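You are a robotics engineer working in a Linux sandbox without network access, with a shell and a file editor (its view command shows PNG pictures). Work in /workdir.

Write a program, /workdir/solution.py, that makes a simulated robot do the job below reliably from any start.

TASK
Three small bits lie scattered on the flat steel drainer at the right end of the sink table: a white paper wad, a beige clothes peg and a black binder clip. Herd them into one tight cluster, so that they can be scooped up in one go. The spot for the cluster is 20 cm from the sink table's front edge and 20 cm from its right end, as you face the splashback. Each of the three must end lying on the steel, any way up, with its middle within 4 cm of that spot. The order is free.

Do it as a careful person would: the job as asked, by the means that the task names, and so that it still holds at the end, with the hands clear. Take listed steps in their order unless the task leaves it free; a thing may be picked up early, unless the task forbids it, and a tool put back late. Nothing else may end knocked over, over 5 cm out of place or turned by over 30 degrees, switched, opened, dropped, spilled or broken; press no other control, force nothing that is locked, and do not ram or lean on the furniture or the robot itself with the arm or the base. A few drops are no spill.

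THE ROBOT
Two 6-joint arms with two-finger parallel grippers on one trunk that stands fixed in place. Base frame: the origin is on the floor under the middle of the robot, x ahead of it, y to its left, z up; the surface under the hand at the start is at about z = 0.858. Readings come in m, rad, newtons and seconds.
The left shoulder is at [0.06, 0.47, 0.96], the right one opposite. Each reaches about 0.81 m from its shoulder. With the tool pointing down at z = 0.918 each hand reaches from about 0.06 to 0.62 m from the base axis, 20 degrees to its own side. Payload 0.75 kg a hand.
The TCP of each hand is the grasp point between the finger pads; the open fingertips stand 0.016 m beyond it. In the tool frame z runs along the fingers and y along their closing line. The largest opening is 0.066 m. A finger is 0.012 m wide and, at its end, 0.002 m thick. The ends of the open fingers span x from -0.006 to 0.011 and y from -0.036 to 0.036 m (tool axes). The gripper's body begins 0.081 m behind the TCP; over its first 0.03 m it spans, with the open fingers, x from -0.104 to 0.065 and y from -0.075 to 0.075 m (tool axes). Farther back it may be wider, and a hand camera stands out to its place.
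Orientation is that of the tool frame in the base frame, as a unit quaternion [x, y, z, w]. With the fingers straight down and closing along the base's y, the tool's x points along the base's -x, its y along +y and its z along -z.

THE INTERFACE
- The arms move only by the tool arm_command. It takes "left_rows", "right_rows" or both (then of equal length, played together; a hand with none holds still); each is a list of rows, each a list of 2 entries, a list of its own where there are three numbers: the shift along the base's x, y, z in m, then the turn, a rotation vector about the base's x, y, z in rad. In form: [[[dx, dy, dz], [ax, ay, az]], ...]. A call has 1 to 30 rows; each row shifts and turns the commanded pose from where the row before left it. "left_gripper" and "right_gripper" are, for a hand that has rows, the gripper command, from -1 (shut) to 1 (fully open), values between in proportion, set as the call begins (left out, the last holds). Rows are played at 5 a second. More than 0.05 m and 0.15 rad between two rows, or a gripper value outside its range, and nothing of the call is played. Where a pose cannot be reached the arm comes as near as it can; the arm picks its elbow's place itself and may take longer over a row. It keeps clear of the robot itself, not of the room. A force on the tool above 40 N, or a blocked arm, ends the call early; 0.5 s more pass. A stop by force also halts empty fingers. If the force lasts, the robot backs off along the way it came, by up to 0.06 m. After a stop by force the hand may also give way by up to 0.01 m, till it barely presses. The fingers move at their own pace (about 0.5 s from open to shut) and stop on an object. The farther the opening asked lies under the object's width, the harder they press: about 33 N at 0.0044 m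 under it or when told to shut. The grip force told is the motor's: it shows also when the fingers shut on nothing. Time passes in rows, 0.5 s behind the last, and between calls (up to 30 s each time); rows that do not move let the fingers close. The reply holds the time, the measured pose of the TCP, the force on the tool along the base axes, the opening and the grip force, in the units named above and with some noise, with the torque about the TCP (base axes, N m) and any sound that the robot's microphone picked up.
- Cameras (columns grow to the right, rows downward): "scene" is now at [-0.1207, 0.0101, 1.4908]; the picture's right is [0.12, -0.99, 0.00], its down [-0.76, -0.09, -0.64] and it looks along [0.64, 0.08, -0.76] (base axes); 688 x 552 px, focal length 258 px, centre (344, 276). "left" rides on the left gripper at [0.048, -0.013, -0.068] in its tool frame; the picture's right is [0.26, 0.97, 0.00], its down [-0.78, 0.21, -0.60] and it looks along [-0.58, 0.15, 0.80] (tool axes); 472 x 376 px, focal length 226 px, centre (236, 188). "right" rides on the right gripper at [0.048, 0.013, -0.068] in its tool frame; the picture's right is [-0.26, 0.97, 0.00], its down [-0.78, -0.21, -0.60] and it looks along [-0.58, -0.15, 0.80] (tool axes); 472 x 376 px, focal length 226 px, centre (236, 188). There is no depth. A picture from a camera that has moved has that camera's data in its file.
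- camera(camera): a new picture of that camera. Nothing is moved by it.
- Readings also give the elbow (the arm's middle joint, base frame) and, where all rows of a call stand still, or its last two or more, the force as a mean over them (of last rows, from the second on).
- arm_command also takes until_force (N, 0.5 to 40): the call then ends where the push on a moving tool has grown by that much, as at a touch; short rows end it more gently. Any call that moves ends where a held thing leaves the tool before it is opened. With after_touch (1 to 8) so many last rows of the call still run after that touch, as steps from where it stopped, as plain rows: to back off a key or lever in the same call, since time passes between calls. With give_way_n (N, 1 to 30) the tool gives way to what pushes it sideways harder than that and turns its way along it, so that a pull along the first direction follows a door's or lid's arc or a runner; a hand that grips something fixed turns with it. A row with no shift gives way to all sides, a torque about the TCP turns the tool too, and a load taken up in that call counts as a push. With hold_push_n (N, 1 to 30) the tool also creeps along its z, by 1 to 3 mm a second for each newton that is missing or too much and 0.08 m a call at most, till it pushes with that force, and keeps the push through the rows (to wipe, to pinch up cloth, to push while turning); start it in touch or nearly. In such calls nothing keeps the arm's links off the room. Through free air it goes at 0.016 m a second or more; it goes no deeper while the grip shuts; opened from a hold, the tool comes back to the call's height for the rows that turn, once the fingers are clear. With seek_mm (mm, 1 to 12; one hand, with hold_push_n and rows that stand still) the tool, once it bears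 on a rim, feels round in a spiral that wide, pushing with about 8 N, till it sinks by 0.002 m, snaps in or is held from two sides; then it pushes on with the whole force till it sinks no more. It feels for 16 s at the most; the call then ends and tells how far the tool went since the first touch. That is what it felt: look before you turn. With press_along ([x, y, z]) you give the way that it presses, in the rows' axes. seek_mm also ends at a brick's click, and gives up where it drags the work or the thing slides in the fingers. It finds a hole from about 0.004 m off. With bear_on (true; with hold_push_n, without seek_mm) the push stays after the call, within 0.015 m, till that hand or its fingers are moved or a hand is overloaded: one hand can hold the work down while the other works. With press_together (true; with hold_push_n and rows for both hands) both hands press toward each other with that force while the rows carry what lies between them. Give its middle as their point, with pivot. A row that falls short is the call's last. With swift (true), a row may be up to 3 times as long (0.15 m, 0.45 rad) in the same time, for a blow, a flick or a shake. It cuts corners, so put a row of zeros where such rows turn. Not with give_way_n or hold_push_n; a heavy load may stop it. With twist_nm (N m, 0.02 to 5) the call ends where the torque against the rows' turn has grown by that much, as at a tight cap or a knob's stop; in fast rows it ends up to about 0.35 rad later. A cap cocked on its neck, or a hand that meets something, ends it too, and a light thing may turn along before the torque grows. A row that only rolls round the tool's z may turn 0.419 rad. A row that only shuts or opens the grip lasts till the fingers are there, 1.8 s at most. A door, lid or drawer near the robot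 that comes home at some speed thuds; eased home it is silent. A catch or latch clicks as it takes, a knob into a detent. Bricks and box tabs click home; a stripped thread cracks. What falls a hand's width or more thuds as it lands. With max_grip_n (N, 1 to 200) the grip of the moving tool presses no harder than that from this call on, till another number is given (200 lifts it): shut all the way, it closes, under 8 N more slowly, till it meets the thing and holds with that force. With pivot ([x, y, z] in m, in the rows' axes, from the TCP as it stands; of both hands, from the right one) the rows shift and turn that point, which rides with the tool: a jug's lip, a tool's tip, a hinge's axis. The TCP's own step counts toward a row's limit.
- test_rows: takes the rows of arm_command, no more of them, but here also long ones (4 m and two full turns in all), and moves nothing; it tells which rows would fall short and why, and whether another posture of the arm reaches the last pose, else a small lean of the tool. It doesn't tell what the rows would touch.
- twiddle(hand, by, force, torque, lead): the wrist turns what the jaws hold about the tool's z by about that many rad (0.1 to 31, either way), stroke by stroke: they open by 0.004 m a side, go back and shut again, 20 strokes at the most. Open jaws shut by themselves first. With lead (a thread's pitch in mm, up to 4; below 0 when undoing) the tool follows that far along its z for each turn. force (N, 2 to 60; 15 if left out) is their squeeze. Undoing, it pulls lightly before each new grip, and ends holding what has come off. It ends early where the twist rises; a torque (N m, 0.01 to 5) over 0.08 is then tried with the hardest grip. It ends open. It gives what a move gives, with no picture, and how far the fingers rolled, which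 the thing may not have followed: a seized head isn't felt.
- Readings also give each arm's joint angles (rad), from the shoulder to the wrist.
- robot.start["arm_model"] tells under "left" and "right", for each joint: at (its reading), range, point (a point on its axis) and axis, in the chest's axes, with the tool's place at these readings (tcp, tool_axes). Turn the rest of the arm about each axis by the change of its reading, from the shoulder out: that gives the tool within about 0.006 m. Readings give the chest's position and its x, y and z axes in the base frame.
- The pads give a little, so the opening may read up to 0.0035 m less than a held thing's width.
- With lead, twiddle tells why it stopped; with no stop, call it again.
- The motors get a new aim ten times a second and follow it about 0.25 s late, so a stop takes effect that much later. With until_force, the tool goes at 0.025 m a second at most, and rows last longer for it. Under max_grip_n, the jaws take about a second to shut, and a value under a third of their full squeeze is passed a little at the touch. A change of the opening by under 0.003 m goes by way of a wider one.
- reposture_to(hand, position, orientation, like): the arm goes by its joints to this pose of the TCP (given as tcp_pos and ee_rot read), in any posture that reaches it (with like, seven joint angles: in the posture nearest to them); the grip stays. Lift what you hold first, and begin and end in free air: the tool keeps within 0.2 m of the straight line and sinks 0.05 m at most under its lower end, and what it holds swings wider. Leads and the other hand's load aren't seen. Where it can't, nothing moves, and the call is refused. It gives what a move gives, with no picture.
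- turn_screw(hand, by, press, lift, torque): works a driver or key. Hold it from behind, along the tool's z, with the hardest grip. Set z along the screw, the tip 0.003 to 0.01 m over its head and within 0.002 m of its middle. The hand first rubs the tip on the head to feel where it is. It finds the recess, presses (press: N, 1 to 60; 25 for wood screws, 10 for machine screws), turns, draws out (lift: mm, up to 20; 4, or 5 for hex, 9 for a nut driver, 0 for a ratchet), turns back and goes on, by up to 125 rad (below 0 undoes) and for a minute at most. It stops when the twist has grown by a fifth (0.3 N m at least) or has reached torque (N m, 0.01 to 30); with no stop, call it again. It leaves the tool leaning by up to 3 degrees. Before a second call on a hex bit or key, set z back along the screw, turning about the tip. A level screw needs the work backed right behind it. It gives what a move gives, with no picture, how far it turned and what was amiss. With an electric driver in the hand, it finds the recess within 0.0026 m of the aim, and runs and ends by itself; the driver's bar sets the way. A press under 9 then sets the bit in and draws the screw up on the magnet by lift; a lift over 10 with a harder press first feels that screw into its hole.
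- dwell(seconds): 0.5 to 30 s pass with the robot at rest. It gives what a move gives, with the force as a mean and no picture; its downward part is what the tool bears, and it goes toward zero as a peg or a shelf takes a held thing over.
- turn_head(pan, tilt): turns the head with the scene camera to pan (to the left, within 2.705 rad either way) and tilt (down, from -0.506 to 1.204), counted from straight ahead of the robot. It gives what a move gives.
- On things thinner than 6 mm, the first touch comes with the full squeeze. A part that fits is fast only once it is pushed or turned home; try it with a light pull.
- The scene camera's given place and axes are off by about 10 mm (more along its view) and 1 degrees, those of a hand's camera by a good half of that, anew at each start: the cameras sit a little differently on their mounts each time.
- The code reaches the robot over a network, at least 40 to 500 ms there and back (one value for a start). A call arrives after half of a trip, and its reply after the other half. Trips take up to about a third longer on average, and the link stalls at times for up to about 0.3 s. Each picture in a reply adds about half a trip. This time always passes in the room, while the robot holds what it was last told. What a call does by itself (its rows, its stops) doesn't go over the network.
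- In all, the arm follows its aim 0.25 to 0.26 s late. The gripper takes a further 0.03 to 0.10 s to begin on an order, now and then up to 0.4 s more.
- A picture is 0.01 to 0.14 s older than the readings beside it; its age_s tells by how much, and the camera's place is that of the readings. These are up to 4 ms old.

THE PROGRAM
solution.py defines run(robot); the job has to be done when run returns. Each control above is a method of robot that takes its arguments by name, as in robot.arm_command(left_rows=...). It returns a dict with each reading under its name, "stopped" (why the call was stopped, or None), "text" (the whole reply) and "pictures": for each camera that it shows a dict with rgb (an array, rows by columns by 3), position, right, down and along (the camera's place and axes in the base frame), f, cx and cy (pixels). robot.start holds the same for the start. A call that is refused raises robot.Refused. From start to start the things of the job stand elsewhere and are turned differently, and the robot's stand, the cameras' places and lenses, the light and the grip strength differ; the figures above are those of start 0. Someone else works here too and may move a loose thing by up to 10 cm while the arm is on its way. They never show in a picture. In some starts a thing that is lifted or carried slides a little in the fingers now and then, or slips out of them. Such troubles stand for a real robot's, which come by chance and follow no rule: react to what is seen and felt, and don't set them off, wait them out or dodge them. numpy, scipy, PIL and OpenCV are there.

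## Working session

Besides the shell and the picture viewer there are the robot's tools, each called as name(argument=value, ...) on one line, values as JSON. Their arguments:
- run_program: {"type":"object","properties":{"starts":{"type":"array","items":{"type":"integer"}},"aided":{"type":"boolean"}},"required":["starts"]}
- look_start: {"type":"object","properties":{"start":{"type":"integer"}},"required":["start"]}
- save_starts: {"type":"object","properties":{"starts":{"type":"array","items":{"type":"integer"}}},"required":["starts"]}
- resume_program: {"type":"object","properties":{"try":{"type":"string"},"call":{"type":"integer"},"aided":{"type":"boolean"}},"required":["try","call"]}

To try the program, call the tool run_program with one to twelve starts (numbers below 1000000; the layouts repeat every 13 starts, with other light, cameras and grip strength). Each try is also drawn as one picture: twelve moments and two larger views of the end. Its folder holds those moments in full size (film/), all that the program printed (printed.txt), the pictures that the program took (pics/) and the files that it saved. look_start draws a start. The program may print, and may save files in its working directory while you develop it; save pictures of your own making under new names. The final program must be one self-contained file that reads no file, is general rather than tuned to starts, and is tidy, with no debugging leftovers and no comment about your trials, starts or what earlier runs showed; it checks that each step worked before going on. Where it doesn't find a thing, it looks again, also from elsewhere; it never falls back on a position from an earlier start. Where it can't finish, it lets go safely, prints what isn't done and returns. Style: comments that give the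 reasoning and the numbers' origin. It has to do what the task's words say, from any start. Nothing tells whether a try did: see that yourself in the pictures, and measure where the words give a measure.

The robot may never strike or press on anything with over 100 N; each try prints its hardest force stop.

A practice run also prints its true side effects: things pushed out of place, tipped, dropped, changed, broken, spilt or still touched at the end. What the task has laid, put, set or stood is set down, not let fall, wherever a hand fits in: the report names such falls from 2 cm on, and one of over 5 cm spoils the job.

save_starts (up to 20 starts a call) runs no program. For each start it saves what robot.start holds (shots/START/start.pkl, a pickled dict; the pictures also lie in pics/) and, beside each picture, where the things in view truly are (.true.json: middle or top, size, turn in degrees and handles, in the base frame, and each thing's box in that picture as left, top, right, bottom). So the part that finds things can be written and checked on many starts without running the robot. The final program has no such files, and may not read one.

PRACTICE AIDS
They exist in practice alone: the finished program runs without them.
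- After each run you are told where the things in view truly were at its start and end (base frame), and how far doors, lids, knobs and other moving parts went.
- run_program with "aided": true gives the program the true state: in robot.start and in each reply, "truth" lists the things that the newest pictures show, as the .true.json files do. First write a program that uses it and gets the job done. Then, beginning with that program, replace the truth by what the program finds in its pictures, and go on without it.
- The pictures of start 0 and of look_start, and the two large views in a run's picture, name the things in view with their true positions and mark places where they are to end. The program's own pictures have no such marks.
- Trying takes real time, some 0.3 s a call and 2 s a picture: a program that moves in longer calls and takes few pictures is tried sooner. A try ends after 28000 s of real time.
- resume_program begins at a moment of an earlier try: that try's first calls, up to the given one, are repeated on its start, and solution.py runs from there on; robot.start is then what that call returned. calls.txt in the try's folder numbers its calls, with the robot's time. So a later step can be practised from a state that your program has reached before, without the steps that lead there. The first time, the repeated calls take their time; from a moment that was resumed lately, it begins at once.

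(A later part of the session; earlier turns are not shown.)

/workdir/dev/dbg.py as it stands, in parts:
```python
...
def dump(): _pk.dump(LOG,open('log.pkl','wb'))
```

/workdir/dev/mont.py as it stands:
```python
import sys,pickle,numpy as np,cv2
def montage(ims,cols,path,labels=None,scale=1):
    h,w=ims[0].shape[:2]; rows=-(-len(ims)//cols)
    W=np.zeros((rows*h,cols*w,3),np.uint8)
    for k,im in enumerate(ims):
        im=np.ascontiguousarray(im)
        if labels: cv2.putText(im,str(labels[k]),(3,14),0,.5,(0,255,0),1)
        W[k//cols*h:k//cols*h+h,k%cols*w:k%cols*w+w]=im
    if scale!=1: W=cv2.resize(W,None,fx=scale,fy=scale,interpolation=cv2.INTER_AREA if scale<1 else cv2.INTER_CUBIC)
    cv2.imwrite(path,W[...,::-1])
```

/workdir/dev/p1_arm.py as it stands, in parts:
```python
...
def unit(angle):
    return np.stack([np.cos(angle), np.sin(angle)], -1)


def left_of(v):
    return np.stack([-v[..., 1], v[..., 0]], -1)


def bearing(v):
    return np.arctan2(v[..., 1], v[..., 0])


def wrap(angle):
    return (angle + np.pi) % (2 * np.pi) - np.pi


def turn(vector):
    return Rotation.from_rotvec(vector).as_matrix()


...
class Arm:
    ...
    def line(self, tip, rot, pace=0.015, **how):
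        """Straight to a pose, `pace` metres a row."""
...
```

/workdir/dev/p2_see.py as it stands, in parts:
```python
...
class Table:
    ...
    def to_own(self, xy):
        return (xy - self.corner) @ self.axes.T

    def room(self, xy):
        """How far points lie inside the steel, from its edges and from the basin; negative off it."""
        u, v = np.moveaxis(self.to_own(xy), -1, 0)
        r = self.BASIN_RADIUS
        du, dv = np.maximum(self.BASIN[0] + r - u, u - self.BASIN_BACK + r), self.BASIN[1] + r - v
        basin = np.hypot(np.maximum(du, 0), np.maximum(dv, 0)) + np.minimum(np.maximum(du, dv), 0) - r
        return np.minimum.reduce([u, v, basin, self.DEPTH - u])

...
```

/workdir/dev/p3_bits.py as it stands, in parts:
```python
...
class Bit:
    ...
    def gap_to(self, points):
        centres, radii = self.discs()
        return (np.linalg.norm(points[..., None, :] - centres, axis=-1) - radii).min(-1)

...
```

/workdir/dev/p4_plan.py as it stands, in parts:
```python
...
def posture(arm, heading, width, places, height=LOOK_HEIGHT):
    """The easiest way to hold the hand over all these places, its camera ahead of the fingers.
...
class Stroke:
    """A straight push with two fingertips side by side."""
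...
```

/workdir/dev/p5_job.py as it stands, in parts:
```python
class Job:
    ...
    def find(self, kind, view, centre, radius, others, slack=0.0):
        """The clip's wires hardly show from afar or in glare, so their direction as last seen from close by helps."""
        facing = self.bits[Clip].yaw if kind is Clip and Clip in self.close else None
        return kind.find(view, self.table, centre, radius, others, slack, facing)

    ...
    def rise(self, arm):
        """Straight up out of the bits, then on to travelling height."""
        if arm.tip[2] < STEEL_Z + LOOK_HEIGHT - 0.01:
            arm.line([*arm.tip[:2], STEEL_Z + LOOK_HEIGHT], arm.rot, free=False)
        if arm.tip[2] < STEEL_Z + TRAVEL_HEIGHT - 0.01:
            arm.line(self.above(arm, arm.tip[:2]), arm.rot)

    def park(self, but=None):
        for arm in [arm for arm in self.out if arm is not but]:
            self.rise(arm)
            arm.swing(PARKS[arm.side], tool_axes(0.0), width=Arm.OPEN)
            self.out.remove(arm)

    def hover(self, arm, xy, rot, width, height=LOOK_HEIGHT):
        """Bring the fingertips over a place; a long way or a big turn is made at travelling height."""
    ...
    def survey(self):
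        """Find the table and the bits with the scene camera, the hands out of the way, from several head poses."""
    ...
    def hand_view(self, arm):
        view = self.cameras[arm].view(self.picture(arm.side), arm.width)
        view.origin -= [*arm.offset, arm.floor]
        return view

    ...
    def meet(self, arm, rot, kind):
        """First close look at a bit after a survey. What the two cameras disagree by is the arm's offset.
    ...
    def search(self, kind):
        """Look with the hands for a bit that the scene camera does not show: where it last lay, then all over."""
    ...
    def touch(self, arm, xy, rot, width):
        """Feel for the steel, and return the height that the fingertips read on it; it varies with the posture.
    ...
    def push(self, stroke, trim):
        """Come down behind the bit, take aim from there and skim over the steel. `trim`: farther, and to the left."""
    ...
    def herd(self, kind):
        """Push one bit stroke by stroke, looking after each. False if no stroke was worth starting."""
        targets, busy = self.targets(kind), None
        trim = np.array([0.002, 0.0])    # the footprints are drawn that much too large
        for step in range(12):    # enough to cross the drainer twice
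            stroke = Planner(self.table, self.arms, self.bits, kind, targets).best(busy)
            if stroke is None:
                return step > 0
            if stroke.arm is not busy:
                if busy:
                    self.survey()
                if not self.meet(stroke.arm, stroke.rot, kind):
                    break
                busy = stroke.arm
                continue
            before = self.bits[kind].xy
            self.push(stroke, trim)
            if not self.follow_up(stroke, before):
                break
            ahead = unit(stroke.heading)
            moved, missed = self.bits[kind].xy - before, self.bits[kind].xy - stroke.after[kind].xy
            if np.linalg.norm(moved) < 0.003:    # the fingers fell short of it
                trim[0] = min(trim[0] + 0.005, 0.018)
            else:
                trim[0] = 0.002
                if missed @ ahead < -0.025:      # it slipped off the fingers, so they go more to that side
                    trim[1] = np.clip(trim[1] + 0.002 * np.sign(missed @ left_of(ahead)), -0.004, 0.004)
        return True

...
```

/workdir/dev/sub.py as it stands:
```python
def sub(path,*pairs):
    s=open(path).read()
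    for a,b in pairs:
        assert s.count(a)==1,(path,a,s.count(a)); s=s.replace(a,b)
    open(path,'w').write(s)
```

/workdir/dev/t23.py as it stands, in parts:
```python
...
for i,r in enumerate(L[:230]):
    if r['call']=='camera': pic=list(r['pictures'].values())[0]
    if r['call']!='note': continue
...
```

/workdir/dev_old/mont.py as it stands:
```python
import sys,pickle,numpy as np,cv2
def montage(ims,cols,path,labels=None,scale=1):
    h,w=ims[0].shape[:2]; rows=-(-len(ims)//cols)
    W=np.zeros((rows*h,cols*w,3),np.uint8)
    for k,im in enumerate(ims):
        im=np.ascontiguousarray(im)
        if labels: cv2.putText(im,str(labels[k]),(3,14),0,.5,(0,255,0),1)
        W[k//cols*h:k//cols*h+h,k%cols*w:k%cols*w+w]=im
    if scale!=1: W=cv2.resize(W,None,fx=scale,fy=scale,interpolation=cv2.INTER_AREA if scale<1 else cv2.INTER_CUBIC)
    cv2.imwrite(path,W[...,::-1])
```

resume_program(try="014_start20020", call=173, aided=true)

```text
start 20020: the program ran to its end; ended at 388 s after 2 calls; force stops 0; side effects: none; picture: runs/016_start20020/film.png
truly, at the start (base frame, m): paper wad middle [0.257, -0.042, 0.862], turned -108.0 degrees; drainer top [0.54, -0.02, 0.858], turned -90.0 degrees; clothes peg middle [0.426, 0.067, 0.863], turned 160.0 degrees; binder clip middle [0.231, 0.218, 0.866], turned 31.0 degrees
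truly, at the end (base frame, m): paper wad middle [0.315, -0.035, 0.862], turned -130.0 degrees; drainer top [0.54, -0.02, 0.858], turned -90.0 degrees; clothes peg middle [0.407, -0.05, 0.863], turned 178.0 degrees; binder clip middle [0.392, -0.017, 0.866], turned -2.0 degrees; roller brush middle [0.435, 0.429, 0.712], turned to 0.0 degrees (shut 0.0, open 360.0)
truly, parts that move: roller brush turns from 0 (shut) to 360 (open) degrees: 0 at the start, 0 to 0 on the way, 0 at the end
tcp [0.2894, -0.0498, 0.8762] [0.991, 0.132, 0.003, 0.005] F [-6.4, -10.8, 0.9] w 0.0088 g 0.1
[('paper wad', [0.315, -0.035, 0.862], -130.0, [0.016, 0.012, 0.011])]
[('paper wad', [0.315, -0.035, 0.862], -130.0, [0.016, 0.012, 0.011])]
```

resume_program(try="014_start20020", call=174, aided=true)

```text
start 20020: the program ran to its end; ended at 391 s after 2 calls; force stops 0; side effects: paper scrap is still touched; picture: runs/017_start20020/film.png
truly, at the start (base frame, m): paper wad middle [0.257, -0.042, 0.862], turned -108.0 degrees; drainer top [0.54, -0.02, 0.858], turned -90.0 degrees; clothes peg middle [0.426, 0.067, 0.863], turned 160.0 degrees; binder clip middle [0.231, 0.218, 0.866], turned 31.0 degrees
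truly, at the end (base frame, m): paper wad middle [0.322, -0.035, 0.862], turned -124.0 degrees; roller brush middle [0.435, 0.429, 0.712], turned to 0.0 degrees (shut 0.0, open 360.0)
truly, parts that move: roller brush turns from 0 (shut) to 360 (open) degrees: 0 at the start, 0 to 0 on the way, 0 at the end
tcp [0.3079, -0.0415, 0.8754] [0.992, 0.128, -0.005, -0.002] F [-11.7, -17.7, -1.4] w 0.0088 g 0.1
[('paper wad', [0.322, -0.035, 0.862], -124.0, [0.016, 0.012, 0.011])]
[('paper wad', [0.322, -0.035, 0.862], -124.0, [0.016, 0.012, 0.011])]
```

resume_program(try="014_start20020", call=177, aided=true)

```text
start 20020: the program ran to its end; ended at 397 s after 2 calls; force stops 0; side effects: none; picture: runs/018_start20020/film.png
truly, at the start (base frame, m): paper wad middle [0.257, -0.042, 0.862], turned -108.0 degrees; drainer top [0.54, -0.02, 0.858], turned -90.0 degrees; clothes peg middle [0.426, 0.067, 0.863], turned 160.0 degrees; binder clip middle [0.231, 0.218, 0.866], turned 31.0 degrees
truly, at the end (base frame, m): clothes peg middle [0.407, -0.05, 0.863], turned 178.0 degrees; binder clip middle [0.392, -0.017, 0.866], turned -2.0 degrees; roller brush middle [0.435, 0.429, 0.712], turned to 0.0 degrees (shut 0.0, open 360.0)
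truly, parts that move: roller brush turns from 0 (shut) to 360 (open) degrees: 0 at the start, 0 to 0 on the way, 0 at the end
tcp [0.3498, -0.0316, 0.876] [0.991, 0.131, 0.001, 0.002] F [15.4, 23.2, -1.0] w 0.0088 g 0.1
[]
[]
```

```bash
cd /workdir && cat > dev/t24.py <<'E'
import sys,pickle,glob,numpy as np
np.set_printoptions(suppress=True,linewidth=200,precision=1)
U=lambda a:np.array([np.cos(a),np.sin(a)])
def rel(v,h): return np.array([v[:2]@U(h),v[:2]@U(h+np.pi/2)])*1000
for d in sorted(glob.glob('runs/00[6-9]_*')+glob.glob('runs/01[023]_*')):
    try: L=pickle.load(open(d+'/log.pkl','rb'))
    except Exception: continue
    cur=None; W=None; fresh=False
    for r in L:
        if 'truth' in r and r['truth'] is not None:
            fresh=False
            for t in r['truth']:
                if t['name']=='paper wad': W=t; fresh=True
        if r['call']!='note': continue
        g=r['tag']
        if g=='push<': cur=dict(r,rows=[],z=None) if r['kind']=='Wad' else None
        if cur is None: continue
        if g=='touch>': cur['z']=r['z']
        if g=='line' and cur['z'] and 'done' not in cur and W: cur['rows'].append((rel(np.array(W['centre'])-r['tip'],cur['heading']),(r['tip'][2]-cur['z'])*1000,W['yaw']-np.degrees(cur['heading']),fresh))
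        if g=='push>': cur['done']=1
        if g=='look>':
            s=r['seen'].get('Wad'); h=cur['heading']; m=rel(s[0]-cur['after']['Wad'][0],h) if s else None
            if m is not None and m[0]<-20 or (len(sys.argv)>1 and np.random.rand()<.1):
                fl=np.degrees(np.arcsin(cur['rot'][:2,2]@U(h))); sl=np.degrees(np.arcsin(cur['rot'][:2,2]@U(h+np.pi/2)))
                print(d[5:],cur['side'][0],f'fl{fl:.0f} sl{sl:.0f}',m,' | '.join(f"{a[0]:.0f},{a[1]:.0f} z{z:.1f} y{y:.0f}{'' if f else '?'}" for a,z,y,f in cur['rows'][:-2]))
            cur=None
E
python dev/t24.py 1
```

```text
007_start27 r fl0 sl0 [-47.4  -9.5] 31,4 z0.2 y-113 | 26,0 z1.0 y-113 | 13,0 z2.6 y-105 | 11,-5 z1.1 y-112 | -7,-7 z0.5 y-134 | -31,-6 z2.0 y-134
008_start28 r fl0 sl6 [-6.2 -1.9] 32,4 z-0.1 y-377 | 28,0 z1.9 y-377 | 16,-0 z2.0 y-383 | 14,-1 z2.0 y-405 | 15,-2 z1.7 y-413
008_start33 r fl0 sl0 [-0.8  3.6] 21,6 z0.3 y-118 | 19,3 z1.7 y-118 | 10,6 z0.6 y-114 | 10,5 z2.2 y-107 | 11,5 z1.7 y-107 | 11,5 z1.8 y-109
008_start34 r fl2 sl0 [-4.  -0.9] 30,2 z1.5 y-83 | 24,3 z1.2 y-83 | 12,1 z1.7 y-82 | 13,1 z0.9 y-83 | 13,1 z1.5 y-83
008_start35 l fl-0 sl-6 [-63.5 -10.1] 29,-4 z0.1 y-113 | 25,0 z1.9 y-113 | 14,-7 z0.1 y-113 | -6,-12 z0.6 y-133 | -26,-11 z1.3 y-133 | -50,-9 z1.4 y-133
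008_start35 l fl2 sl-6 [-67.2 -10.6] 27,-1 z0.1 y-138 | 25,-1 z5.2 y-138 | 14,-6 z-0.0 y-129 | -10,-13 z-0.0 y-139 | -30,-9 z1.3 y-139 | -53,-10 z1.3 y-139
008_start35 l fl7 sl-6 [-71.1 -10. ] 29,-0 z0.2 y-144 | 24,-1 z4.9 y-144 | 14,-5 z0.1 y-139 | -16,-11 z0.1 y-150 | -35,-9 z0.2 y-150 | -57,-10 z0.7 y-150
008_start35 l fl-0 sl-11 [-69.9  -9.3] 28,-1 z0.1 y-150 | 23,-0 z5.1 y-150 | 13,-6 z-0.0 y-144 | -13,-10 z-0.0 y-153 | -34,-10 z0.9 y-153 | -55,-8 z1.2 y-153
008_start35 l fl-0 sl-6 [-53.3  12.9] 28,0 z0.2 y-173 | 27,0 z3.9 y-173 | 22,7 z1.9 y-190 | 12,13 z-0.0 y-187 | -20,18 z4.0 y-180 | -32,15 z-0.0 y-180
008_start36 r fl2 sl0 [-1.3 -1.5] 25,-8 z0.4 y-171 | 25,-3 z2.4 y-171 | 13,-5 z0.3 y-178
008_start37 r fl0 sl0 [-53.9  -9.4] 26,-2 z0.3 y-113 | 23,-4 z1.1 y-113 | 12,-5 z2.2 y-106 | 4,-12 z1.2 y-128 | -18,-10 z1.9 y-140 | -40,-14 z1.2 y-140
008_start38 r fl2 sl0 [-38.9 -10.2] 18,3 z-0.0 y-113 | 19,3 z1.1 y-113 | 8,-1 z2.6 y-105 | 7,-5 z1.0 y-109 | -9,-8 z1.3 y-134 | -31,-9 z0.5 y-134
009_start40 r fl0 sl0 [2.9 2.7] 28,3 z1.7 y-113 | 24,5 z0.9 y-113 | 13,7 z0.3 y-91 | 13,7 z1.5 y-96 | 13,7 z1.8 y-102 | 12,7 z1.9 y-111
009_start41 r fl2 sl9 [-2.3 -3.1] 30,1 z0.3 y-440 | 25,1 z4.2 y-440 | 11,-0 z1.2 y-439 | 12,-1 z1.4 y-434
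009_start45 r fl0 sl0 [2.  4.3] 27,3 z1.2 y-113 | 20,1 z0.6 y-113 | 12,6 z1.1 y-89 | 13,6 z1.7 y-95 | 13,6 z2.1 y-103 | 12,6 z0.3 y-113
009_start48 l fl2 sl-4 [-45.1 -12.7] 29,-2 z-0.0 y-113 | 27,-2 z2.0 y-113 | 14,-5 z1.1 y-104 | 11,-11 z1.5 y-120 | -9,-12 z1.4 y-128 | -32,-11 z0.8 y-128
010_start51 r fl2 sl0 [-52.4  -9.5] 20,2 z-0.0 y-113 | 19,0 z0.9 y-113 | 8,-3 z2.5 y-106 | 1,-10 z0.9 y-128 | -23,-10 z1.5 y-129 | -47,-10 z1.4 y-129
010_start52 r fl0 sl0 [2.2 0.7] 30,-3 z0.5 y-113 | 25,1 z1.1 y-113 | 17,2 z1.2 y-91 | 16,2 z1.8 y-91 | 16,1 z1.3 y-91 | 15,1 z2.0 y-91
010_start54 r fl2 sl0 [-0.8  0.5] 27,-2 z0.3 y-113 | 24,-1 z2.2 y-113 | 14,-3 z1.8 y-99 | 14,-4 z1.5 y-91 | 13,-2 z2.1 y-88 | 13,-2 z0.1 y-87
010_start55 r fl2 sl0 [1.3 2.6] 28,-6 z1.9 y-104 | 26,-5 z-0.1 y-104 | 15,-1 z2.4 y-88 | 14,-3 z3.1 y-141
012_start10407 r fl0 sl0 [-45.6 -12.6] 20,1 z0.4 y-113 | 19,-3 z2.5 y-113 | 9,-6 z1.8 y-107 | 6,-11 z0.7 y-123 | -18,-12 z1.1 y-131 | -38,-14 z1.5 y-131
012_start3902 r fl5 sl9 [-8.9 11.6] 27,3 z0.3 y-117 | 23,3 z1.9 y-117 | 12,5 z2.0 y-114 | 13,5 z0.7 y-94 | 6,16 z1.5 y-87
013_start10407 r fl0 sl0 [0.4 4.5] 23,3 z-0.0 y-133 | 22,0 z3.6 y-133 | 12,-1 z0.9 y-98 | 12,1 z0.5 y-97
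013_start61 l fl-0 sl-4 [-58.7 -12.5] 29,-3 z1.4 y-113 | 26,-1 z1.8 y-113 | 13,-8 z0.1 y-111 | -2,-11 z1.6 y-132 | -23,-9 z1.0 y-132 | -46,-10 z1.1 y-132
013_start64 r fl2 sl0 [-4.  -1.7] 21,5 z0.3 y-113 | 20,4 z2.4 y-113 | 8,5 z2.0 y-92 | 8,4 z1.0 y-90 | 8,1 z1.4 y-67 | 8,1 z1.1 y-66
013_start64 r fl9 sl4 [-2.2  3.1] 26,3 z1.6 y-81 | 24,2 z0.9 y-81 | 11,1 z0.9 y-78 | 11,2 z1.8 y-135
```

```bash
cd /workdir && cat > solution.py <<'E'
import numpy as np
def run(robot):
    h=np.radians(15)
    for i in range(14):
        r=robot.arm_command(right_rows=[[[.002*np.cos(h),.002*np.sin(h),0.0001],[0,0,0]]])
        print(i,r['right_tcp_pos'],'F',r['right_ft_force'],'w',r['right_width'],'g',r['right_grip_force'],[(t.get('centre'),t.get('yaw')) for t in r['truth'] if 'wad' in t['name']])
        if i%2==0: robot.camera(camera='right')
E
```

```text
(no output)
```

resume_program(try="014_start20020", call=174, aided=true)

```text
start 20020: the program ran to its end; ended at 408 s after 21 calls; force stops 0; side effects: none; picture: runs/019_start20020/film.png
truly, at the start (base frame, m): paper wad middle [0.257, -0.042, 0.862], turned -108.0 degrees; drainer top [0.54, -0.02, 0.858], turned -90.0 degrees; clothes peg middle [0.426, 0.067, 0.863], turned 160.0 degrees; binder clip middle [0.231, 0.218, 0.866], turned 31.0 degrees
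truly, at the end (base frame, m): paper wad middle [0.38, -0.001, 0.862], turned 67.0 degrees; clothes peg middle [0.407, -0.05, 0.863], turned 178.0 degrees; binder clip middle [0.392, -0.017, 0.866], turned -2.0 degrees; roller brush middle [0.435, 0.429, 0.712], turned to 0.0 degrees (shut 0.0, open 360.0)
truly, parts that move: roller brush turns from 0 (shut) to 360 (open) degrees: 0 at the start, 0 to 0 on the way, 0 at the end
0 [0.3104, -0.0407, 0.8761] F [-4.5, -6.8, 1.7] w 0.008 g 0.0 [([0.38, -0.001, 0.862], 67.0)]
1 [0.3112, -0.0411, 0.8761] F [-7.7, -13.1, 1.0] w 0.008 g 0.1 []
2 [0.3134, -0.04, 0.8764] F [-12.0, -17.9, -2.2] w 0.008 g 0.0 []
3 [0.3156, -0.0399, 0.8759] F [-12.1, -18.4, -1.2] w 0.008 g 0.1 []
4 [0.3174, -0.0392, 0.8767] F [-11.4, -17.8, -1.1] w 0.008 g 0.0 []
5 [0.3187, -0.0389, 0.8764] F [-12.9, -19.2, -1.5] w 0.008 g 0.1 []
6 [0.3208, -0.0381, 0.8768] F [-12.5, -18.7, -2.2] w 0.008 g 0.0 []
7 [0.3227, -0.0373, 0.876] F [-12.6, -18.4, -1.4] w 0.008 g 0.1 []
8 [0.324, -0.0368, 0.8763] F [-11.9, -19.1, -1.0] w 0.008 g 0.0 []
9 [0.3264, -0.0364, 0.876] F [-12.3, -19.8, -1.2] w 0.008 g 0.1 []
10 [0.3283, -0.036, 0.8765] F [-12.3, -19.2, -1.7] w 0.008 g 0.0 []
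11 [0.3306, -0.0353, 0.8771] F [-12.4, -19.2, -2.0] w 0.008 g 0.1 [([0.38, -0.001, 0.862], 67.0)]
12 [0.3327, -0.035, 0.877] F [-12.7, -19.6, -2.4] w 0.008 g 0.1 [([0.38, -0.001, 0.862], 67.0)]
13 [0.334, -0.0346, 0.8761] F [-13.2, -19.6, -1.4] w 0.008 g 0.1 [([0.38, -0.001, 0.862], 67.0)]
```

```bash
cd /workdir && cat > solution.py <<'E'
import numpy as np
def run(robot):
    h=np.radians(15)
    r=robot.arm_command(right_rows=[[[.004*np.cos(h),.004*np.sin(h),-0.0002],[0,0,0]]]*3)
    for i in range(16):
        r=robot.arm_command(right_rows=[[[.0012*np.cos(h),.0012*np.sin(h),0.0],[0,0,0]]])
        print(i,r['right_tcp_pos'],'F',r['right_ft_force'],'w',r['right_width'],'g',r['right_grip_force'],[(t.get('centre'),t.get('yaw')) for t in r['truth'] if 'wad' in t['name']])
        if i%2==1: robot.camera(camera='right')
E
```

```text
(no output)
```

resume_program(try="014_start20020", call=173, aided=true)

```text
start 20020: the program ran to its end; ended at 409 s after 25 calls; force stops 0; side effects: none; picture: runs/020_start20020/film.png
truly, at the start (base frame, m): paper wad middle [0.257, -0.042, 0.862], turned -108.0 degrees; drainer top [0.54, -0.02, 0.858], turned -90.0 degrees; clothes peg middle [0.426, 0.067, 0.863], turned 160.0 degrees; binder clip middle [0.231, 0.218, 0.866], turned 31.0 degrees
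truly, at the end (base frame, m): paper wad middle [0.333, -0.034, 0.862], turned -118.0 degrees; roller brush middle [0.435, 0.429, 0.712], turned to 0.0 degrees (shut 0.0, open 360.0)
truly, parts that move: roller brush turns from 0 (shut) to 360 (open) degrees: 0 at the start, 0 to 0 on the way, 0 at the end
0 [0.3008, -0.0458, 0.8751] F [-11.4, -17.9, -1.1] w 0.0088 g 0.1 [([0.318, -0.034, 0.862], -130.0)]
1 [0.3019, -0.0453, 0.875] F [-10.4, -18.7, -0.9] w 0.0088 g 0.1 [([0.32, -0.034, 0.862], -129.0)]
2 [0.3032, -0.0454, 0.8752] F [-9.9, -15.1, -1.0] w 0.0088 g 0.1 [([0.321, -0.034, 0.862], -129.0)]
3 [0.3049, -0.0449, 0.8753] F [-11.0, -18.1, -1.7] w 0.0088 g 0.0 [([0.322, -0.034, 0.862], -128.0)]
4 [0.3058, -0.045, 0.8752] F [-10.6, -17.8, -0.1] w 0.0088 g 0.1 [([0.323, -0.034, 0.862], -127.0)]
5 [0.3067, -0.0444, 0.8752] F [-10.5, -18.0, -1.0] w 0.0088 g 0.1 [([0.324, -0.034, 0.862], -126.0)]
6 [0.308, -0.0443, 0.8751] F [-11.1, -18.4, -1.0] w 0.0088 g 0.0 [([0.325, -0.034, 0.862], -124.0)]
7 [0.3084, -0.0437, 0.8751] F [-11.6, -18.2, -1.2] w 0.0088 g 0.1 [([0.325, -0.034, 0.862], -124.0)]
8 [0.3099, -0.0435, 0.8749] F [-11.6, -18.1, -0.6] w 0.0088 g 0.1 [([0.326, -0.035, 0.862], -123.0)]
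9 [0.3113, -0.0429, 0.8749] F [-11.5, -18.3, -2.0] w 0.0088 g 0.1 [([0.327, -0.035, 0.862], -122.0)]
10 [0.312, -0.0425, 0.875] F [-11.1, -18.0, -2.0] w 0.0088 g 0.0 [([0.327, -0.035, 0.862], -121.0)]
11 [0.313, -0.0424, 0.8751] F [-12.9, -19.2, 0.0] w 0.0088 g 0.1 [([0.328, -0.036, 0.862], -120.0)]
12 [0.3144, -0.0416, 0.8752] F [-11.6, -19.5, -1.2] w 0.0088 g 0.0 [([0.329, -0.035, 0.862], -120.0)]
13 [0.3162, -0.0414, 0.8751] F [-11.6, -18.0, -0.2] w 0.0088 g 0.1 [([0.33, -0.035, 0.862], -119.0)]
14 [0.3175, -0.0419, 0.8752] F [-10.3, -16.4, -0.4] w 0.0088 g 0.1 [([0.332, -0.035, 0.862], -119.0)]
15 [0.3182, -0.0408, 0.8753] F [-11.7, -18.8, -2.0] w 0.0088 g 0.1 [([0.333, -0.035, 0.862], -118.0)]
```

```bash
cd /workdir && python - <<'E'
import sys,glob,json; sys.path.insert(0,'dev')
from mont import *
from PIL import Image
P=sorted(glob.glob('runs/017_start20020/pics/*_right.png'))+sorted(glob.glob('runs/020_start20020/pics/*_right.png'))
ims=[cv2.resize(np.array(Image.open(p).convert('RGB'))[60:180,180:300],None,fx=2.5,fy=2.5,interpolation=cv2.INTER_CUBIC) for p in P]
montage(ims,5,'pics/v.png',[p[5:8]+' '+p[-13:-10] for p in P])
E
```

```text
(no output)
```

View /workdir/pics/v.png

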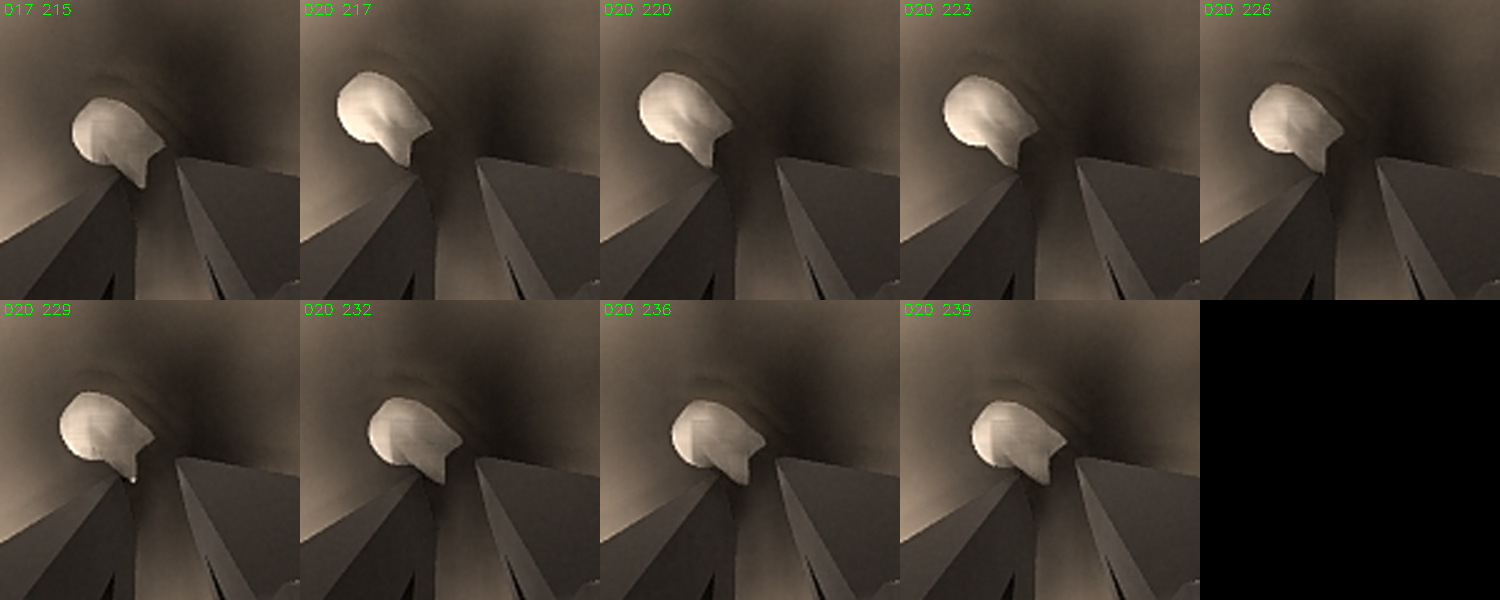

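```bash
cd /workdir && cat > dev/e5.py <<'E'

import pickle
CONFIGS=dict(A=dict(w=.008),B=dict(w=.005),C=dict(w=.008,lean=12),D=dict(w=.019,side=1),E=dict(w=.0105))
N=50
class Tap:
    def __init__(s,r): s.r=r; s.start=r.start; s.Refused=r.Refused; s.W=None; s.fresh=False; s.trace=[]
    def __getattr__(s,n):
        f=getattr(s.r,n)
        def g(**k):
            r=f(**k); s.fresh=False
            for t in r.get('truth') or []:
                if t['name']=='paper wad': s.W=t; s.fresh=True
            if n=='arm_command': s.trace.append((r['right_tcp_pos'],s.W and (*s.W['centre'],s.W['yaw']),s.fresh,r['right_width']))
            return r
        return g
def side_push(job,arm,rot,h,L,w):
    bit=job.bits[Wad]; ahead=unit(h); x=unit(bearing(rot[:,0]))
    start=bit.xy-.0025*x
    job.hover(arm,start,rot,.036)
    level=job.touch(arm,start,rot,.036)+.0015
    def slide(xy,**how): arm.line([*(xy+arm.offset),level],rot,pace=.005,**how)
    slide(start)
    seen=job.find(Wad,job.hand_view(arm),bit.xy,.008,[],slack=.02)
    aim=seen.xy-bit.xy if seen and np.linalg.norm(seen.xy-bit.xy)<.012 else np.zeros(2)
    slide(start+aim); slide(start+aim,width=w)
    first,end=start+aim,start+aim+(L+w/2-.006)*ahead
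    for xy in np.linspace(first,end,int(np.linalg.norm(end-first)/.03)+2)[1:]: slide(xy)
    slide(end-.003*ahead,free=False)
    arm.line([*arm.tip[:2],STEEL_Z+LOOK_HEIGHT],rot,free=False)
def run(robot):
    robot=Tap(robot); job=Job(robot); out=[]
    rng=np.random.default_rng(int(abs(robot.start['pictures']['scene']['rgb'].astype(int).sum())))
    try:
        job.survey(); arm=job.arms[1]
        if Wad not in job.bits: job.search(Wad)
        for _ in range(3):
            if job.meet(arm,posture(arm,0.,.008,job.bits[Wad].xy[None])[1],Wad): break
        delta=job.bits[Wad].xy-robot.W['centre'][:2]
        found=[]; _f=job.find
        def f(*a,**k):
            r=_f(*a,**k); found.append(r); return r
        job.find=f
        names=list(CONFIGS)
        for i in range(N):
            name=names[i%len(names)]; c=CONFIGS[name]
            W0=np.array(robot.W['centre'][:2]); yaw0=robot.W['yaw']; xy=W0+delta; job.bits[Wad]=Wad(xy,0.)
            best=None
            for k in range(300):
                h=rng.uniform(-np.pi,np.pi); L=.08 if k<200 else .05; a=unit(h); end=xy+L*a; start=xy-.025*a
                u,v=job.table.to_own(end)
                if not(.07<u<.24 and .07<v<.24) or job.table.room(start)<.022: continue
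                if min(b.gap_to(np.linspace(start,end,12)).min() for kk,b in job.bits.items() if kk is not Wad)<.03: continue
                strain,rot=posture(arm,h+(np.pi/2 if c.get('side') else 0),.036 if c.get('side') else c['w'],np.array([start,end]))
                if strain>.12: continue
                if c.get('lean'):
                    rot=turn(np.radians(c['lean'])*np.array([a[1],-a[0],0]))@rot
                    if np.linalg.norm(start-.045*a-arm.shoulder[:2])>.56: continue
                if c.get('side') and abs(wrap(bearing(rot[:,0])-h-np.pi/2))>.05: continue
                best=1; break
            if not best:
                if name in 'CD': continue
                print('no stroke',i,W0); break
            robot.trace=[]; found.clear()
            try:
                if c.get('side'): side_push(job,arm,rot,h,L,c['w'])
                else: job.push(Stroke(Wad,h,c['w'],start,end-.015*a,{},0.,start,arm,rot),np.array([.002,0.]))
            except Blocked as e:
                print(name,e); job.rise(arm); continue
            if found and found[-1]: delta=.5*delta+.5*(found[-1].xy-W0)
            if not robot.fresh:
                job.hover(arm,end,rot,Arm.OPEN)
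            if not robot.fresh:
                job.park(); robot.camera(camera='scene')
            W1=np.array(robot.W['centre'][:2]); d=W1-W0
            out.append(dict(c=name,h=h,L=L,miss=(d@a-L,d@left_of(a)),yaw=yaw0,low=bool(found and found[-1]),trace=robot.trace,fresh=robot.fresh))
            if not robot.fresh: print('lost',name); break
    finally: pickle.dump(out,open('out.pkl','wb'))
E
cat > dev/t25.py <<'E'
import sys,glob,pickle,numpy as np
R=[dict(r,d=d) for a in sys.argv[1:] for d in sorted(glob.glob('runs/'+a+'/out.pkl')) for r in pickle.load(open(d,'rb'))]
for c in sorted({r['c'] for r in R}):
    Q=[r for r in R if r['c']==c]; m=np.array([r['miss'] for r in Q])*1000
    print(c,len(Q),'low %.2f'%np.mean([r['low'] for r in Q]),'med',np.median(m[:,0]).round(),'slips',(m[:,0]<-15).sum(),'flicks',[(r['d'][5:-8],(np.array(r['miss'])*1000).round().tolist(),r['fresh']) for r,x in zip(Q,m) if x[0]>15 or abs(x[1])>22 or not r['fresh']])
E
cat dev/p[0-9]_*.py dev/e5.py > solution.py; python -c "import solution"
```

```text
(no output)
```

run_program(starts=[66,67,69,70], aided=true)

```text
start 66: the program ran to its end; ended at 345 s after 166 calls; force stops 0; side effects: none; picture: runs/021_start66/film.png
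truly, at the start (base frame, m): drainer top [0.54, -0.02, 0.858], turned -90.0 degrees; clothes peg middle [0.539, 0.104, 0.863], turned 156.0 degrees; binder clip middle [0.318, 0.081, 0.866], turned 46.0 degrees
truly, at the end (base frame, m): drainer top [0.54, -0.02, 0.858], turned -90.0 degrees; clothes peg middle [0.539, 0.104, 0.863], turned 156.0 degrees; binder clip middle [0.318, 0.081, 0.866], turned 46.0 degrees; roller brush middle [0.435, 0.429, 0.712], turned to 0.0 degrees (shut 0.0, open 360.0)
truly, parts that move: roller brush turns from 0 (shut) to 360 (open) degrees: 0 at the start, 0 to 0 on the way, 0 at the end
no stroke 11 [ 0.224 -0.101]

start 67: the program ran to its end; ended at 1638 s after 722 calls; force stops 0; side effects: none; picture: runs/021_start67/film.png
truly, at the start (base frame, m): paper wad middle [0.307, -0.042, 0.862], turned -108.0 degrees; drainer top [0.59, -0.02, 0.858], turned -90.0 degrees; clothes peg middle [0.516, 0.095, 0.863], turned 137.0 degrees; binder clip middle [0.271, 0.13, 0.866], turned 27.0 degrees
truly, at the end (base frame, m): paper wad middle [0.411, -0.071, 0.862], turned -19.0 degrees; drainer top [0.59, -0.02, 0.858], turned -90.0 degrees; clothes peg middle [0.516, 0.095, 0.863], turned 137.0 degrees; binder clip middle [0.271, 0.13, 0.866], turned 27.0 degrees; roller brush middle [0.485, 0.429, 0.712], turned to 0.0 degrees (shut 0.0, open 360.0)
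truly, parts that move: roller brush turns from 0 (shut) to 360 (open) degrees: 0 at the start, 0 to 0 on the way, 0 at the end
B the fingers landed on something

start 69: the program ran to its end; ended at 1406 s after 705 calls; force stops 0; side effects: none; picture: runs/021_start69/film.png
truly, at the start (base frame, m): drainer top [0.54, -0.02, 0.858], turned -90.0 degrees; clothes peg middle [0.423, 0.138, 0.863], turned -81.0 degrees; binder clip middle [0.327, 0.11, 0.866], turned 105.0 degrees
truly, at the end (base frame, m): paper wad middle [0.321, -0.105, 0.862], turned -21.0 degrees; clothes peg middle [0.423, 0.138, 0.863], turned -81.0 degrees; binder clip middle [0.327, 0.11, 0.866], turned 105.0 degrees; roller brush middle [0.435, 0.429, 0.712], turned to 0.0 degrees (shut 0.0, open 360.0)
truly, parts that move: roller brush turns from 0 (shut) to 360 (open) degrees: 0 at the start, 0 to 0 on the way, 0 at the end

start 70: the program ran to its end; ended at 1256 s after 531 calls; force stops 0; side effects: none; picture: runs/021_start70/film.png
truly, at the start (base frame, m): drainer top [0.54, -0.02, 0.858], turned -90.0 degrees; clothes peg middle [0.493, 0.088, 0.863], turned 152.0 degrees; binder clip middle [0.243, 0.089, 0.866], turned 125.0 degrees
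truly, at the end (base frame, m): paper wad middle [0.44, 0.01, 0.862], turned -40.0 degrees; drainer top [0.54, -0.02, 0.858], turned -90.0 degrees; clothes peg middle [0.493, 0.088, 0.863], turned 152.0 degrees; binder clip middle [0.243, 0.089, 0.866], turned 125.0 degrees; roller brush middle [0.435, 0.429, 0.712], turned to 0.0 degrees (shut 0.0, open 360.0)
truly, parts that move: roller brush turns from 0 (shut) to 360 (open) degrees: 0 at the start, 0 to 0 on the way, 0 at the end
D the right arm was stopped: stopped in row 8 (right hand): the held thing left the tool; the commanded pose is now the measured one
no stroke 39 [0.44 0.01]
```

```bash
cd /workdir; python dev/t25.py '021_*'
```

```text
A 31 low 0.97 med 1.0 slips 8 flicks [('021_start66', [62.0, 4.0], True), ('021_start70', [-26.0, -29.0], True)]
B 29 low 1.00 med -1.0 slips 6 flicks []
C 25 low 1.00 med -3.0 slips 5 flicks []
D 28 low 0.43 med -56.0 slips 20 flicks []
E 29 low 0.93 med -10.0 slips 14 flicks []
```

```bash
cd /workdir && cat > dev/t26.py <<'E'
import sys,glob,pickle,numpy as np
U=lambda a:np.array([np.cos(a),np.sin(a)])
R=[dict(r,d=d) for d in sorted(glob.glob('runs/'+sys.argv[1]+'/out.pkl')) for r in pickle.load(open(d,'rb'))]
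for c in sys.argv[2]:
  for r in R:
    m=np.array(r['miss'])*1000
    if r['c']!=c or (abs(m[0])<15 and abs(m[1])<15): continue
    h=r['h']; T=[t for t in r['trace'] if t[0][2]<.8855]; z0=min(t[0][2] for t in T)
    print(c,r['d'][14:-8],f"h{np.degrees(h):.0f}",m.round(),' | '.join(f"{(np.array(t[1][:2])-t[0][:2])@U(h)*1000:.0f},{(np.array(t[1][:2])-t[0][:2])@U(h+np.pi/2)*1000:.0f} z{(t[0][2]-z0)*1000:.0f} y{(t[1][3]-np.degrees(h)+180)%360-180:.0f}" for t in T[-6:-1]))
E
python dev/t26.py '021_*' ABC
```

```text
A 66 h-165 [62.  4.] 25,-5 z2 y21 | 25,-3 z1 y21 | 15,-5 z2 y13 | 15,-7 z2 y-4 | 75,1 z2 y-58
A 67 h-169 [-38.  13.] 21,-2 z1 y105 | 19,0 z4 y105 | 15,1 z2 y109 | -2,12 z2 y144 | -27,15 z2 y144
A 67 h-112 [-58.  10.] 21,3 z2 y85 | 18,4 z3 y85 | 7,15 z2 y121 | -19,14 z1 y128 | -49,16 z2 y128
A 67 h-115 [-59.  -3.] 22,2 z3 y168 | 14,3 z1 y168 | 3,-1 z3 y153 | -23,-2 z1 y157 | -53,-1 z3 y157
A 67 h177 [-35.  -1.] 19,-10 z1 y-160 | 17,-2 z6 y-160 | 6,-5 z2 y-163 | -1,-5 z3 y172 | -31,-5 z1 y159
A 69 h-159 [-51.  10.] 20,4 z1 y127 | 21,6 z2 y127 | 14,13 z2 y130 | -8,17 z2 y144 | -40,19 z1 y144
A 69 h178 [-74.  -3.] 20,-0 z0 y69 | 19,-0 z0 y69 | -4,-1 z6 y65 | -36,-1 z1 y65 | -65,-1 z3 y65
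A 69 h130 [-61.  12.] 23,-1 z1 y134 | 19,4 z1 y134 | 11,15 z1 y143 | -21,15 z1 y147 | -48,18 z2 y147
A 70 h154 [-26. -29.] 25,-1 z3 y-51 | 23,0 z0 y-51 | 48,-28 z4 y-158 | 16,-27 z1 y-158 | -12,-28 z2 y-158
B 69 h-174 [-59.  -9.] 14,-1 z0 y-131 | 14,0 z6 y-131 | 5,-11 z0 y-137 | -25,-11 z2 y-150 | -53,-11 z2 y-150
B 69 h-125 [-74.   8.] 21,4 z0 y140 | 24,6 z3 y140 | -1,15 z3 y162 | -32,14 z2 y162 | -61,14 z2 y162
B 69 h-136 [-39.   9.] 21,-3 z0 y18 | 23,2 z1 y18 | 16,4 z4 y13 | 4,11 z2 y25 | -25,12 z1 y25
B 70 h130 [-53.  11.] 24,-0 z3 y126 | 21,2 z0 y126 | 13,8 z2 y122 | -9,13 z1 y147 | -40,14 z2 y147
B 70 h-21 [-44.  11.] 25,1 z1 y17 | 25,4 z4 y17 | 19,9 z0 y28 | 2,16 z1 y63 | -27,14 z1 y63
B 70 h59 [-60.  12.] 26,-2 z1 y140 | 23,2 z3 y140 | 11,13 z2 y151 | -19,14 z0 y164 | -48,15 z1 y164
C 67 h96 [-40.  -3.] 29,0 z0 y-158 | 32,-2 z2 y-158 | 25,-2 z1 y-158 | 5,-4 z3 y-160 | -21,-6 z0 y-160
C 70 h-94 [-17.  -4.] 29,-1 z0 y11 | 31,3 z3 y11 | 9,1 z1 y10 | 9,1 z2 y10 | 9,1 z2 y10
C 70 h60 [-23.  17.] 33,-0 z0 y-18 | 32,-0 z2 y-18 | 22,6 z1 y7 | 19,10 z3 y6 | -1,19 z0 y26
C 70 h91 [-18.  -0.] 33,-7 z4 y-154 | 28,-4 z0 y-154 | 14,-2 z0 y180 | 8,-2 z2 y177 | 6,-1 z1 y-171
C 70 h73 [-66.   1.] 35,-1 z1 y-143 | 30,-1 z1 y-143 | 11,0 z2 y-169 | -17,0 z1 y-169 | -46,-0 z2 y-169
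```

```bash
cd /workdir && python - <<'E'
import sys; sys.path.insert(0,'dev')
from sub import sub
sub('dev/e5.py',("CONFIGS=dict(A=dict(w=.008),B=dict(w=.005),C=dict(w=.008,lean=12),D=dict(w=.019,side=1),E=dict(w=.0105))\nN=50","CONFIGS=dict(B=dict(w=.005),F=dict(w=.003),G=dict(w=.0065))\nN=54"),
("if strain>.12: continue","if strain>(.12 if k<200 else .6): continue"),(".07<u<.24 and .07<v<.24",".09<u<.22 and .08<v<.22"))
E
cat dev/p[0-9]_*.py dev/e5.py > solution.py; python -c "import solution"
```

```text
(no output)
```

run_program(starts=[71,72,74,75,77,78,79,81], aided=true)

```text
start 71: the program ran to its end; ended at 1801 s after 831 calls; force stops 0; side effects: none; picture: runs/022_start71/film.png
truly, at the start (base frame, m): drainer top [0.54, -0.02, 0.858], turned -90.0 degrees; clothes peg middle [0.468, 0.157, 0.863], turned 110.0 degrees; binder clip middle [0.317, 0.049, 0.866], turned 120.0 degrees; roller brush middle [0.435, 0.429, 0.712], turned to 0.0 degrees (shut 0.0, open 360.0)
truly, at the end (base frame, m): paper wad middle [0.345, -0.057, 0.862], turned 121.0 degrees; drainer top [0.54, -0.02, 0.858], turned -90.0 degrees; clothes peg middle [0.468, 0.157, 0.863], turned 110.0 degrees; binder clip middle [0.317, 0.049, 0.866], turned 120.0 degrees; roller brush middle [0.435, 0.429, 0.712], turned to 0.0 degrees (shut 0.0, open 360.0)
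truly, parts that move: roller brush turns from 0 (shut) to 360 (open) degrees: 0 at the start, 0 to 0 on the way, 0 at the end

start 72: the program ran to its end; ended at 1720 s after 823 calls; force stops 0; side effects: none; picture: runs/022_start72/film.png
truly, at the start (base frame, m): paper wad middle [0.257, -0.092, 0.862], turned -108.0 degrees; drainer top [0.54, -0.07, 0.858], turned -90.0 degrees; clothes peg middle [0.299, 0.113, 0.863], turned 134.0 degrees; binder clip middle [0.227, 0.134, 0.866], turned -36.0 degrees
truly, at the end (base frame, m): paper wad middle [0.42, -0.146, 0.862], turned 24.0 degrees; drainer top [0.54, -0.07, 0.858], turned -90.0 degrees; clothes peg middle [0.299, 0.113, 0.863], turned 134.0 degrees; binder clip middle [0.227, 0.134, 0.866], turned -36.0 degrees; roller brush middle [0.435, 0.379, 0.712], turned to 0.0 degrees (shut 0.0, open 360.0)
truly, parts that move: roller brush turns from 0 (shut) to 360 (open) degrees: 0 at the start, 0 to 0 on the way, 0 at the end

start 74: the program ran to its end; ended at 1803 s after 785 calls; force stops 0; side effects: none; picture: runs/022_start74/film.png
truly, at the start (base frame, m): paper wad middle [0.307, 0.008, 0.862], turned -108.0 degrees; drainer top [0.59, 0.03, 0.858], turned -90.0 degrees; clothes peg middle [0.523, 0.105, 0.863], turned 52.0 degrees; binder clip middle [0.39, 0.1, 0.866], turned -104.0 degrees
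truly, at the end (base frame, m): paper wad middle [0.426, 0.016, 0.861], turned 104.0 degrees; drainer top [0.59, 0.03, 0.858], turned -90.0 degrees; clothes peg middle [0.523, 0.105, 0.863], turned 52.0 degrees; binder clip middle [0.39, 0.1, 0.866], turned -104.0 degrees; roller brush middle [0.485, 0.479, 0.712], turned to 0.0 degrees (shut 0.0, open 360.0)
truly, parts that move: roller brush turns from 0 (shut) to 360 (open) degrees: 0 at the start, 0 to 0 on the way, 0 at the end

start 75: the program ran to its end; ended at 859 s after 414 calls; force stops 0; side effects: none; picture: runs/022_start75/film.png
truly, at the start (base frame, m): paper wad middle [0.257, -0.042, 0.862], turned -108.0 degrees; drainer top [0.54, -0.02, 0.858], turned -90.0 degrees; clothes peg middle [0.456, 0.159, 0.863], turned 136.0 degrees; binder clip middle [0.332, 0.15, 0.866], turned 24.0 degrees; roller brush middle [0.435, 0.429, 0.712], turned to 0.0 degrees (shut 0.0, open 360.0)
truly, at the end (base frame, m): drainer top [0.54, -0.02, 0.858], turned -90.0 degrees; clothes peg middle [0.456, 0.159, 0.863], turned 136.0 degrees; binder clip middle [0.332, 0.15, 0.866], turned 24.0 degrees; roller brush middle [0.435, 0.429, 0.712], turned to 0.0 degrees (shut 0.0, open 360.0)
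truly, parts that move: roller brush turns from 0 (shut) to 360 (open) degrees: 0 at the start, 0 to 0 on the way, 0 at the end
no stroke 27 [ 0.67  -0.013]

start 77: the program ran to its end; ended at 830 s after 408 calls; force stops 0; side effects: paper scrap was dropped, not set down; picture: runs/022_start77/film.png
truly, at the start (base frame, m): paper wad middle [0.307, -0.042, 0.862], turned -108.0 degrees; drainer top [0.59, -0.02, 0.858], turned -90.0 degrees; clothes peg middle [0.478, 0.155, 0.863], turned -175.0 degrees; binder clip middle [0.382, 0.172, 0.866], turned 74.0 degrees
truly, at the end (base frame, m): drainer top [0.59, -0.02, 0.858], turned -90.0 degrees; clothes peg middle [0.478, 0.155, 0.863], turned -175.0 degrees; binder clip middle [0.382, 0.172, 0.866], turned 74.0 degrees; roller brush middle [0.485, 0.429, 0.712], turned to 0.0 degrees (shut 0.0, open 360.0)
truly, parts that move: roller brush turns from 0 (shut) to 360 (open) degrees: 0 at the start, 0 to 0 on the way, 0 at the end
no stroke 25 [0.413 0.301]

start 78: the program ran to its end; ended at 1647 s after 790 calls; force stops 0; side effects: none; picture: runs/022_start78/film.png
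truly, at the start (base frame, m): paper wad middle [0.257, -0.042, 0.862], turned -108.0 degrees; drainer top [0.54, -0.02, 0.858], turned -90.0 degrees; clothes peg middle [0.426, 0.067, 0.863], turned 160.0 degrees; binder clip middle [0.231, 0.218, 0.866], turned 31.0 degrees; roller brush middle [0.435, 0.429, 0.712], turned to 0.0 degrees (shut 0.0, open 360.0)
truly, at the end (base frame, m): paper wad middle [0.316, -0.118, 0.862], turned -16.0 degrees; drainer top [0.54, -0.02, 0.858], turned -90.0 degrees; clothes peg middle [0.426, 0.067, 0.863], turned 160.0 degrees; binder clip middle [0.231, 0.218, 0.866], turned 31.0 degrees; roller brush middle [0.435, 0.429, 0.712], turned to 0.0 degrees (shut 0.0, open 360.0)
truly, parts that move: roller brush turns from 0 (shut) to 360 (open) degrees: 0 at the start, 0 to 0 on the way, 0 at the end

start 79: the program ran to its end; ended at 483 s after 224 calls; force stops 0; side effects: paper scrap on the floor; picture: runs/022_start79/film.png
truly, at the start (base frame, m): drainer top [0.54, -0.02, 0.858], turned -90.0 degrees; clothes peg middle [0.539, 0.104, 0.863], turned 156.0 degrees; binder clip middle [0.318, 0.081, 0.866], turned 46.0 degrees; roller brush middle [0.435, 0.429, 0.712], turned to 0.0 degrees (shut 0.0, open 360.0)
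truly, at the end (base frame, m): clothes peg middle [0.539, 0.104, 0.863], turned 156.0 degrees; binder clip middle [0.318, 0.081, 0.866], turned 46.0 degrees; roller brush middle [0.435, 0.429, 0.712], turned to 0.0 degrees (shut 0.0, open 360.0)
truly, parts that move: roller brush turns from 0 (shut) to 360 (open) degrees: 0 at the start, 0 to 0 on the way, 0 at the end
no stroke 15 [ 0.222 -0.219]

start 81: the program ran to its end; ended at 663 s after 326 calls; force stops 0; side effects: none; picture: runs/022_start81/film.png
truly, at the start (base frame, m): paper wad middle [0.257, -0.042, 0.862], turned -108.0 degrees; drainer top [0.54, -0.02, 0.858], turned -90.0 degrees; clothes peg middle [0.448, 0.125, 0.863], turned 96.0 degrees; binder clip middle [0.271, 0.134, 0.866], turned 100.0 degrees
truly, at the end (base frame, m): drainer top [0.54, -0.02, 0.858], turned -90.0 degrees; clothes peg middle [0.448, 0.125, 0.863], turned 96.0 degrees; binder clip middle [0.271, 0.134, 0.866], turned 100.0 degrees; roller brush middle [0.435, 0.429, 0.712], turned to 0.0 degrees (shut 0.0, open 360.0)
truly, parts that move: roller brush turns from 0 (shut) to 360 (open) degrees: 0 at the start, 0 to 0 on the way, 0 at the end
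no stroke 21 [0.236 0.046]
```

```bash
cd /workdir; python dev/t25.py '022_*'
```

```text
B 102 low 0.96 med 0.0 slips 35 flicks [('022_start72', [88.0, -20.0], True), ('022_start77', [265.0, 186.0], True)]
F 101 low 0.98 med -1.0 slips 38 flicks []
G 101 low 0.97 med 2.0 slips 18 flicks [('022_start71', [-24.0, 23.0], True), ('022_start75', [41.0, -3.0], True), ('022_start75', [146.0, 255.0], True), ('022_start79', [51.0, 181.0], True), ('022_start81', [173.0, -6.0], True)]
```

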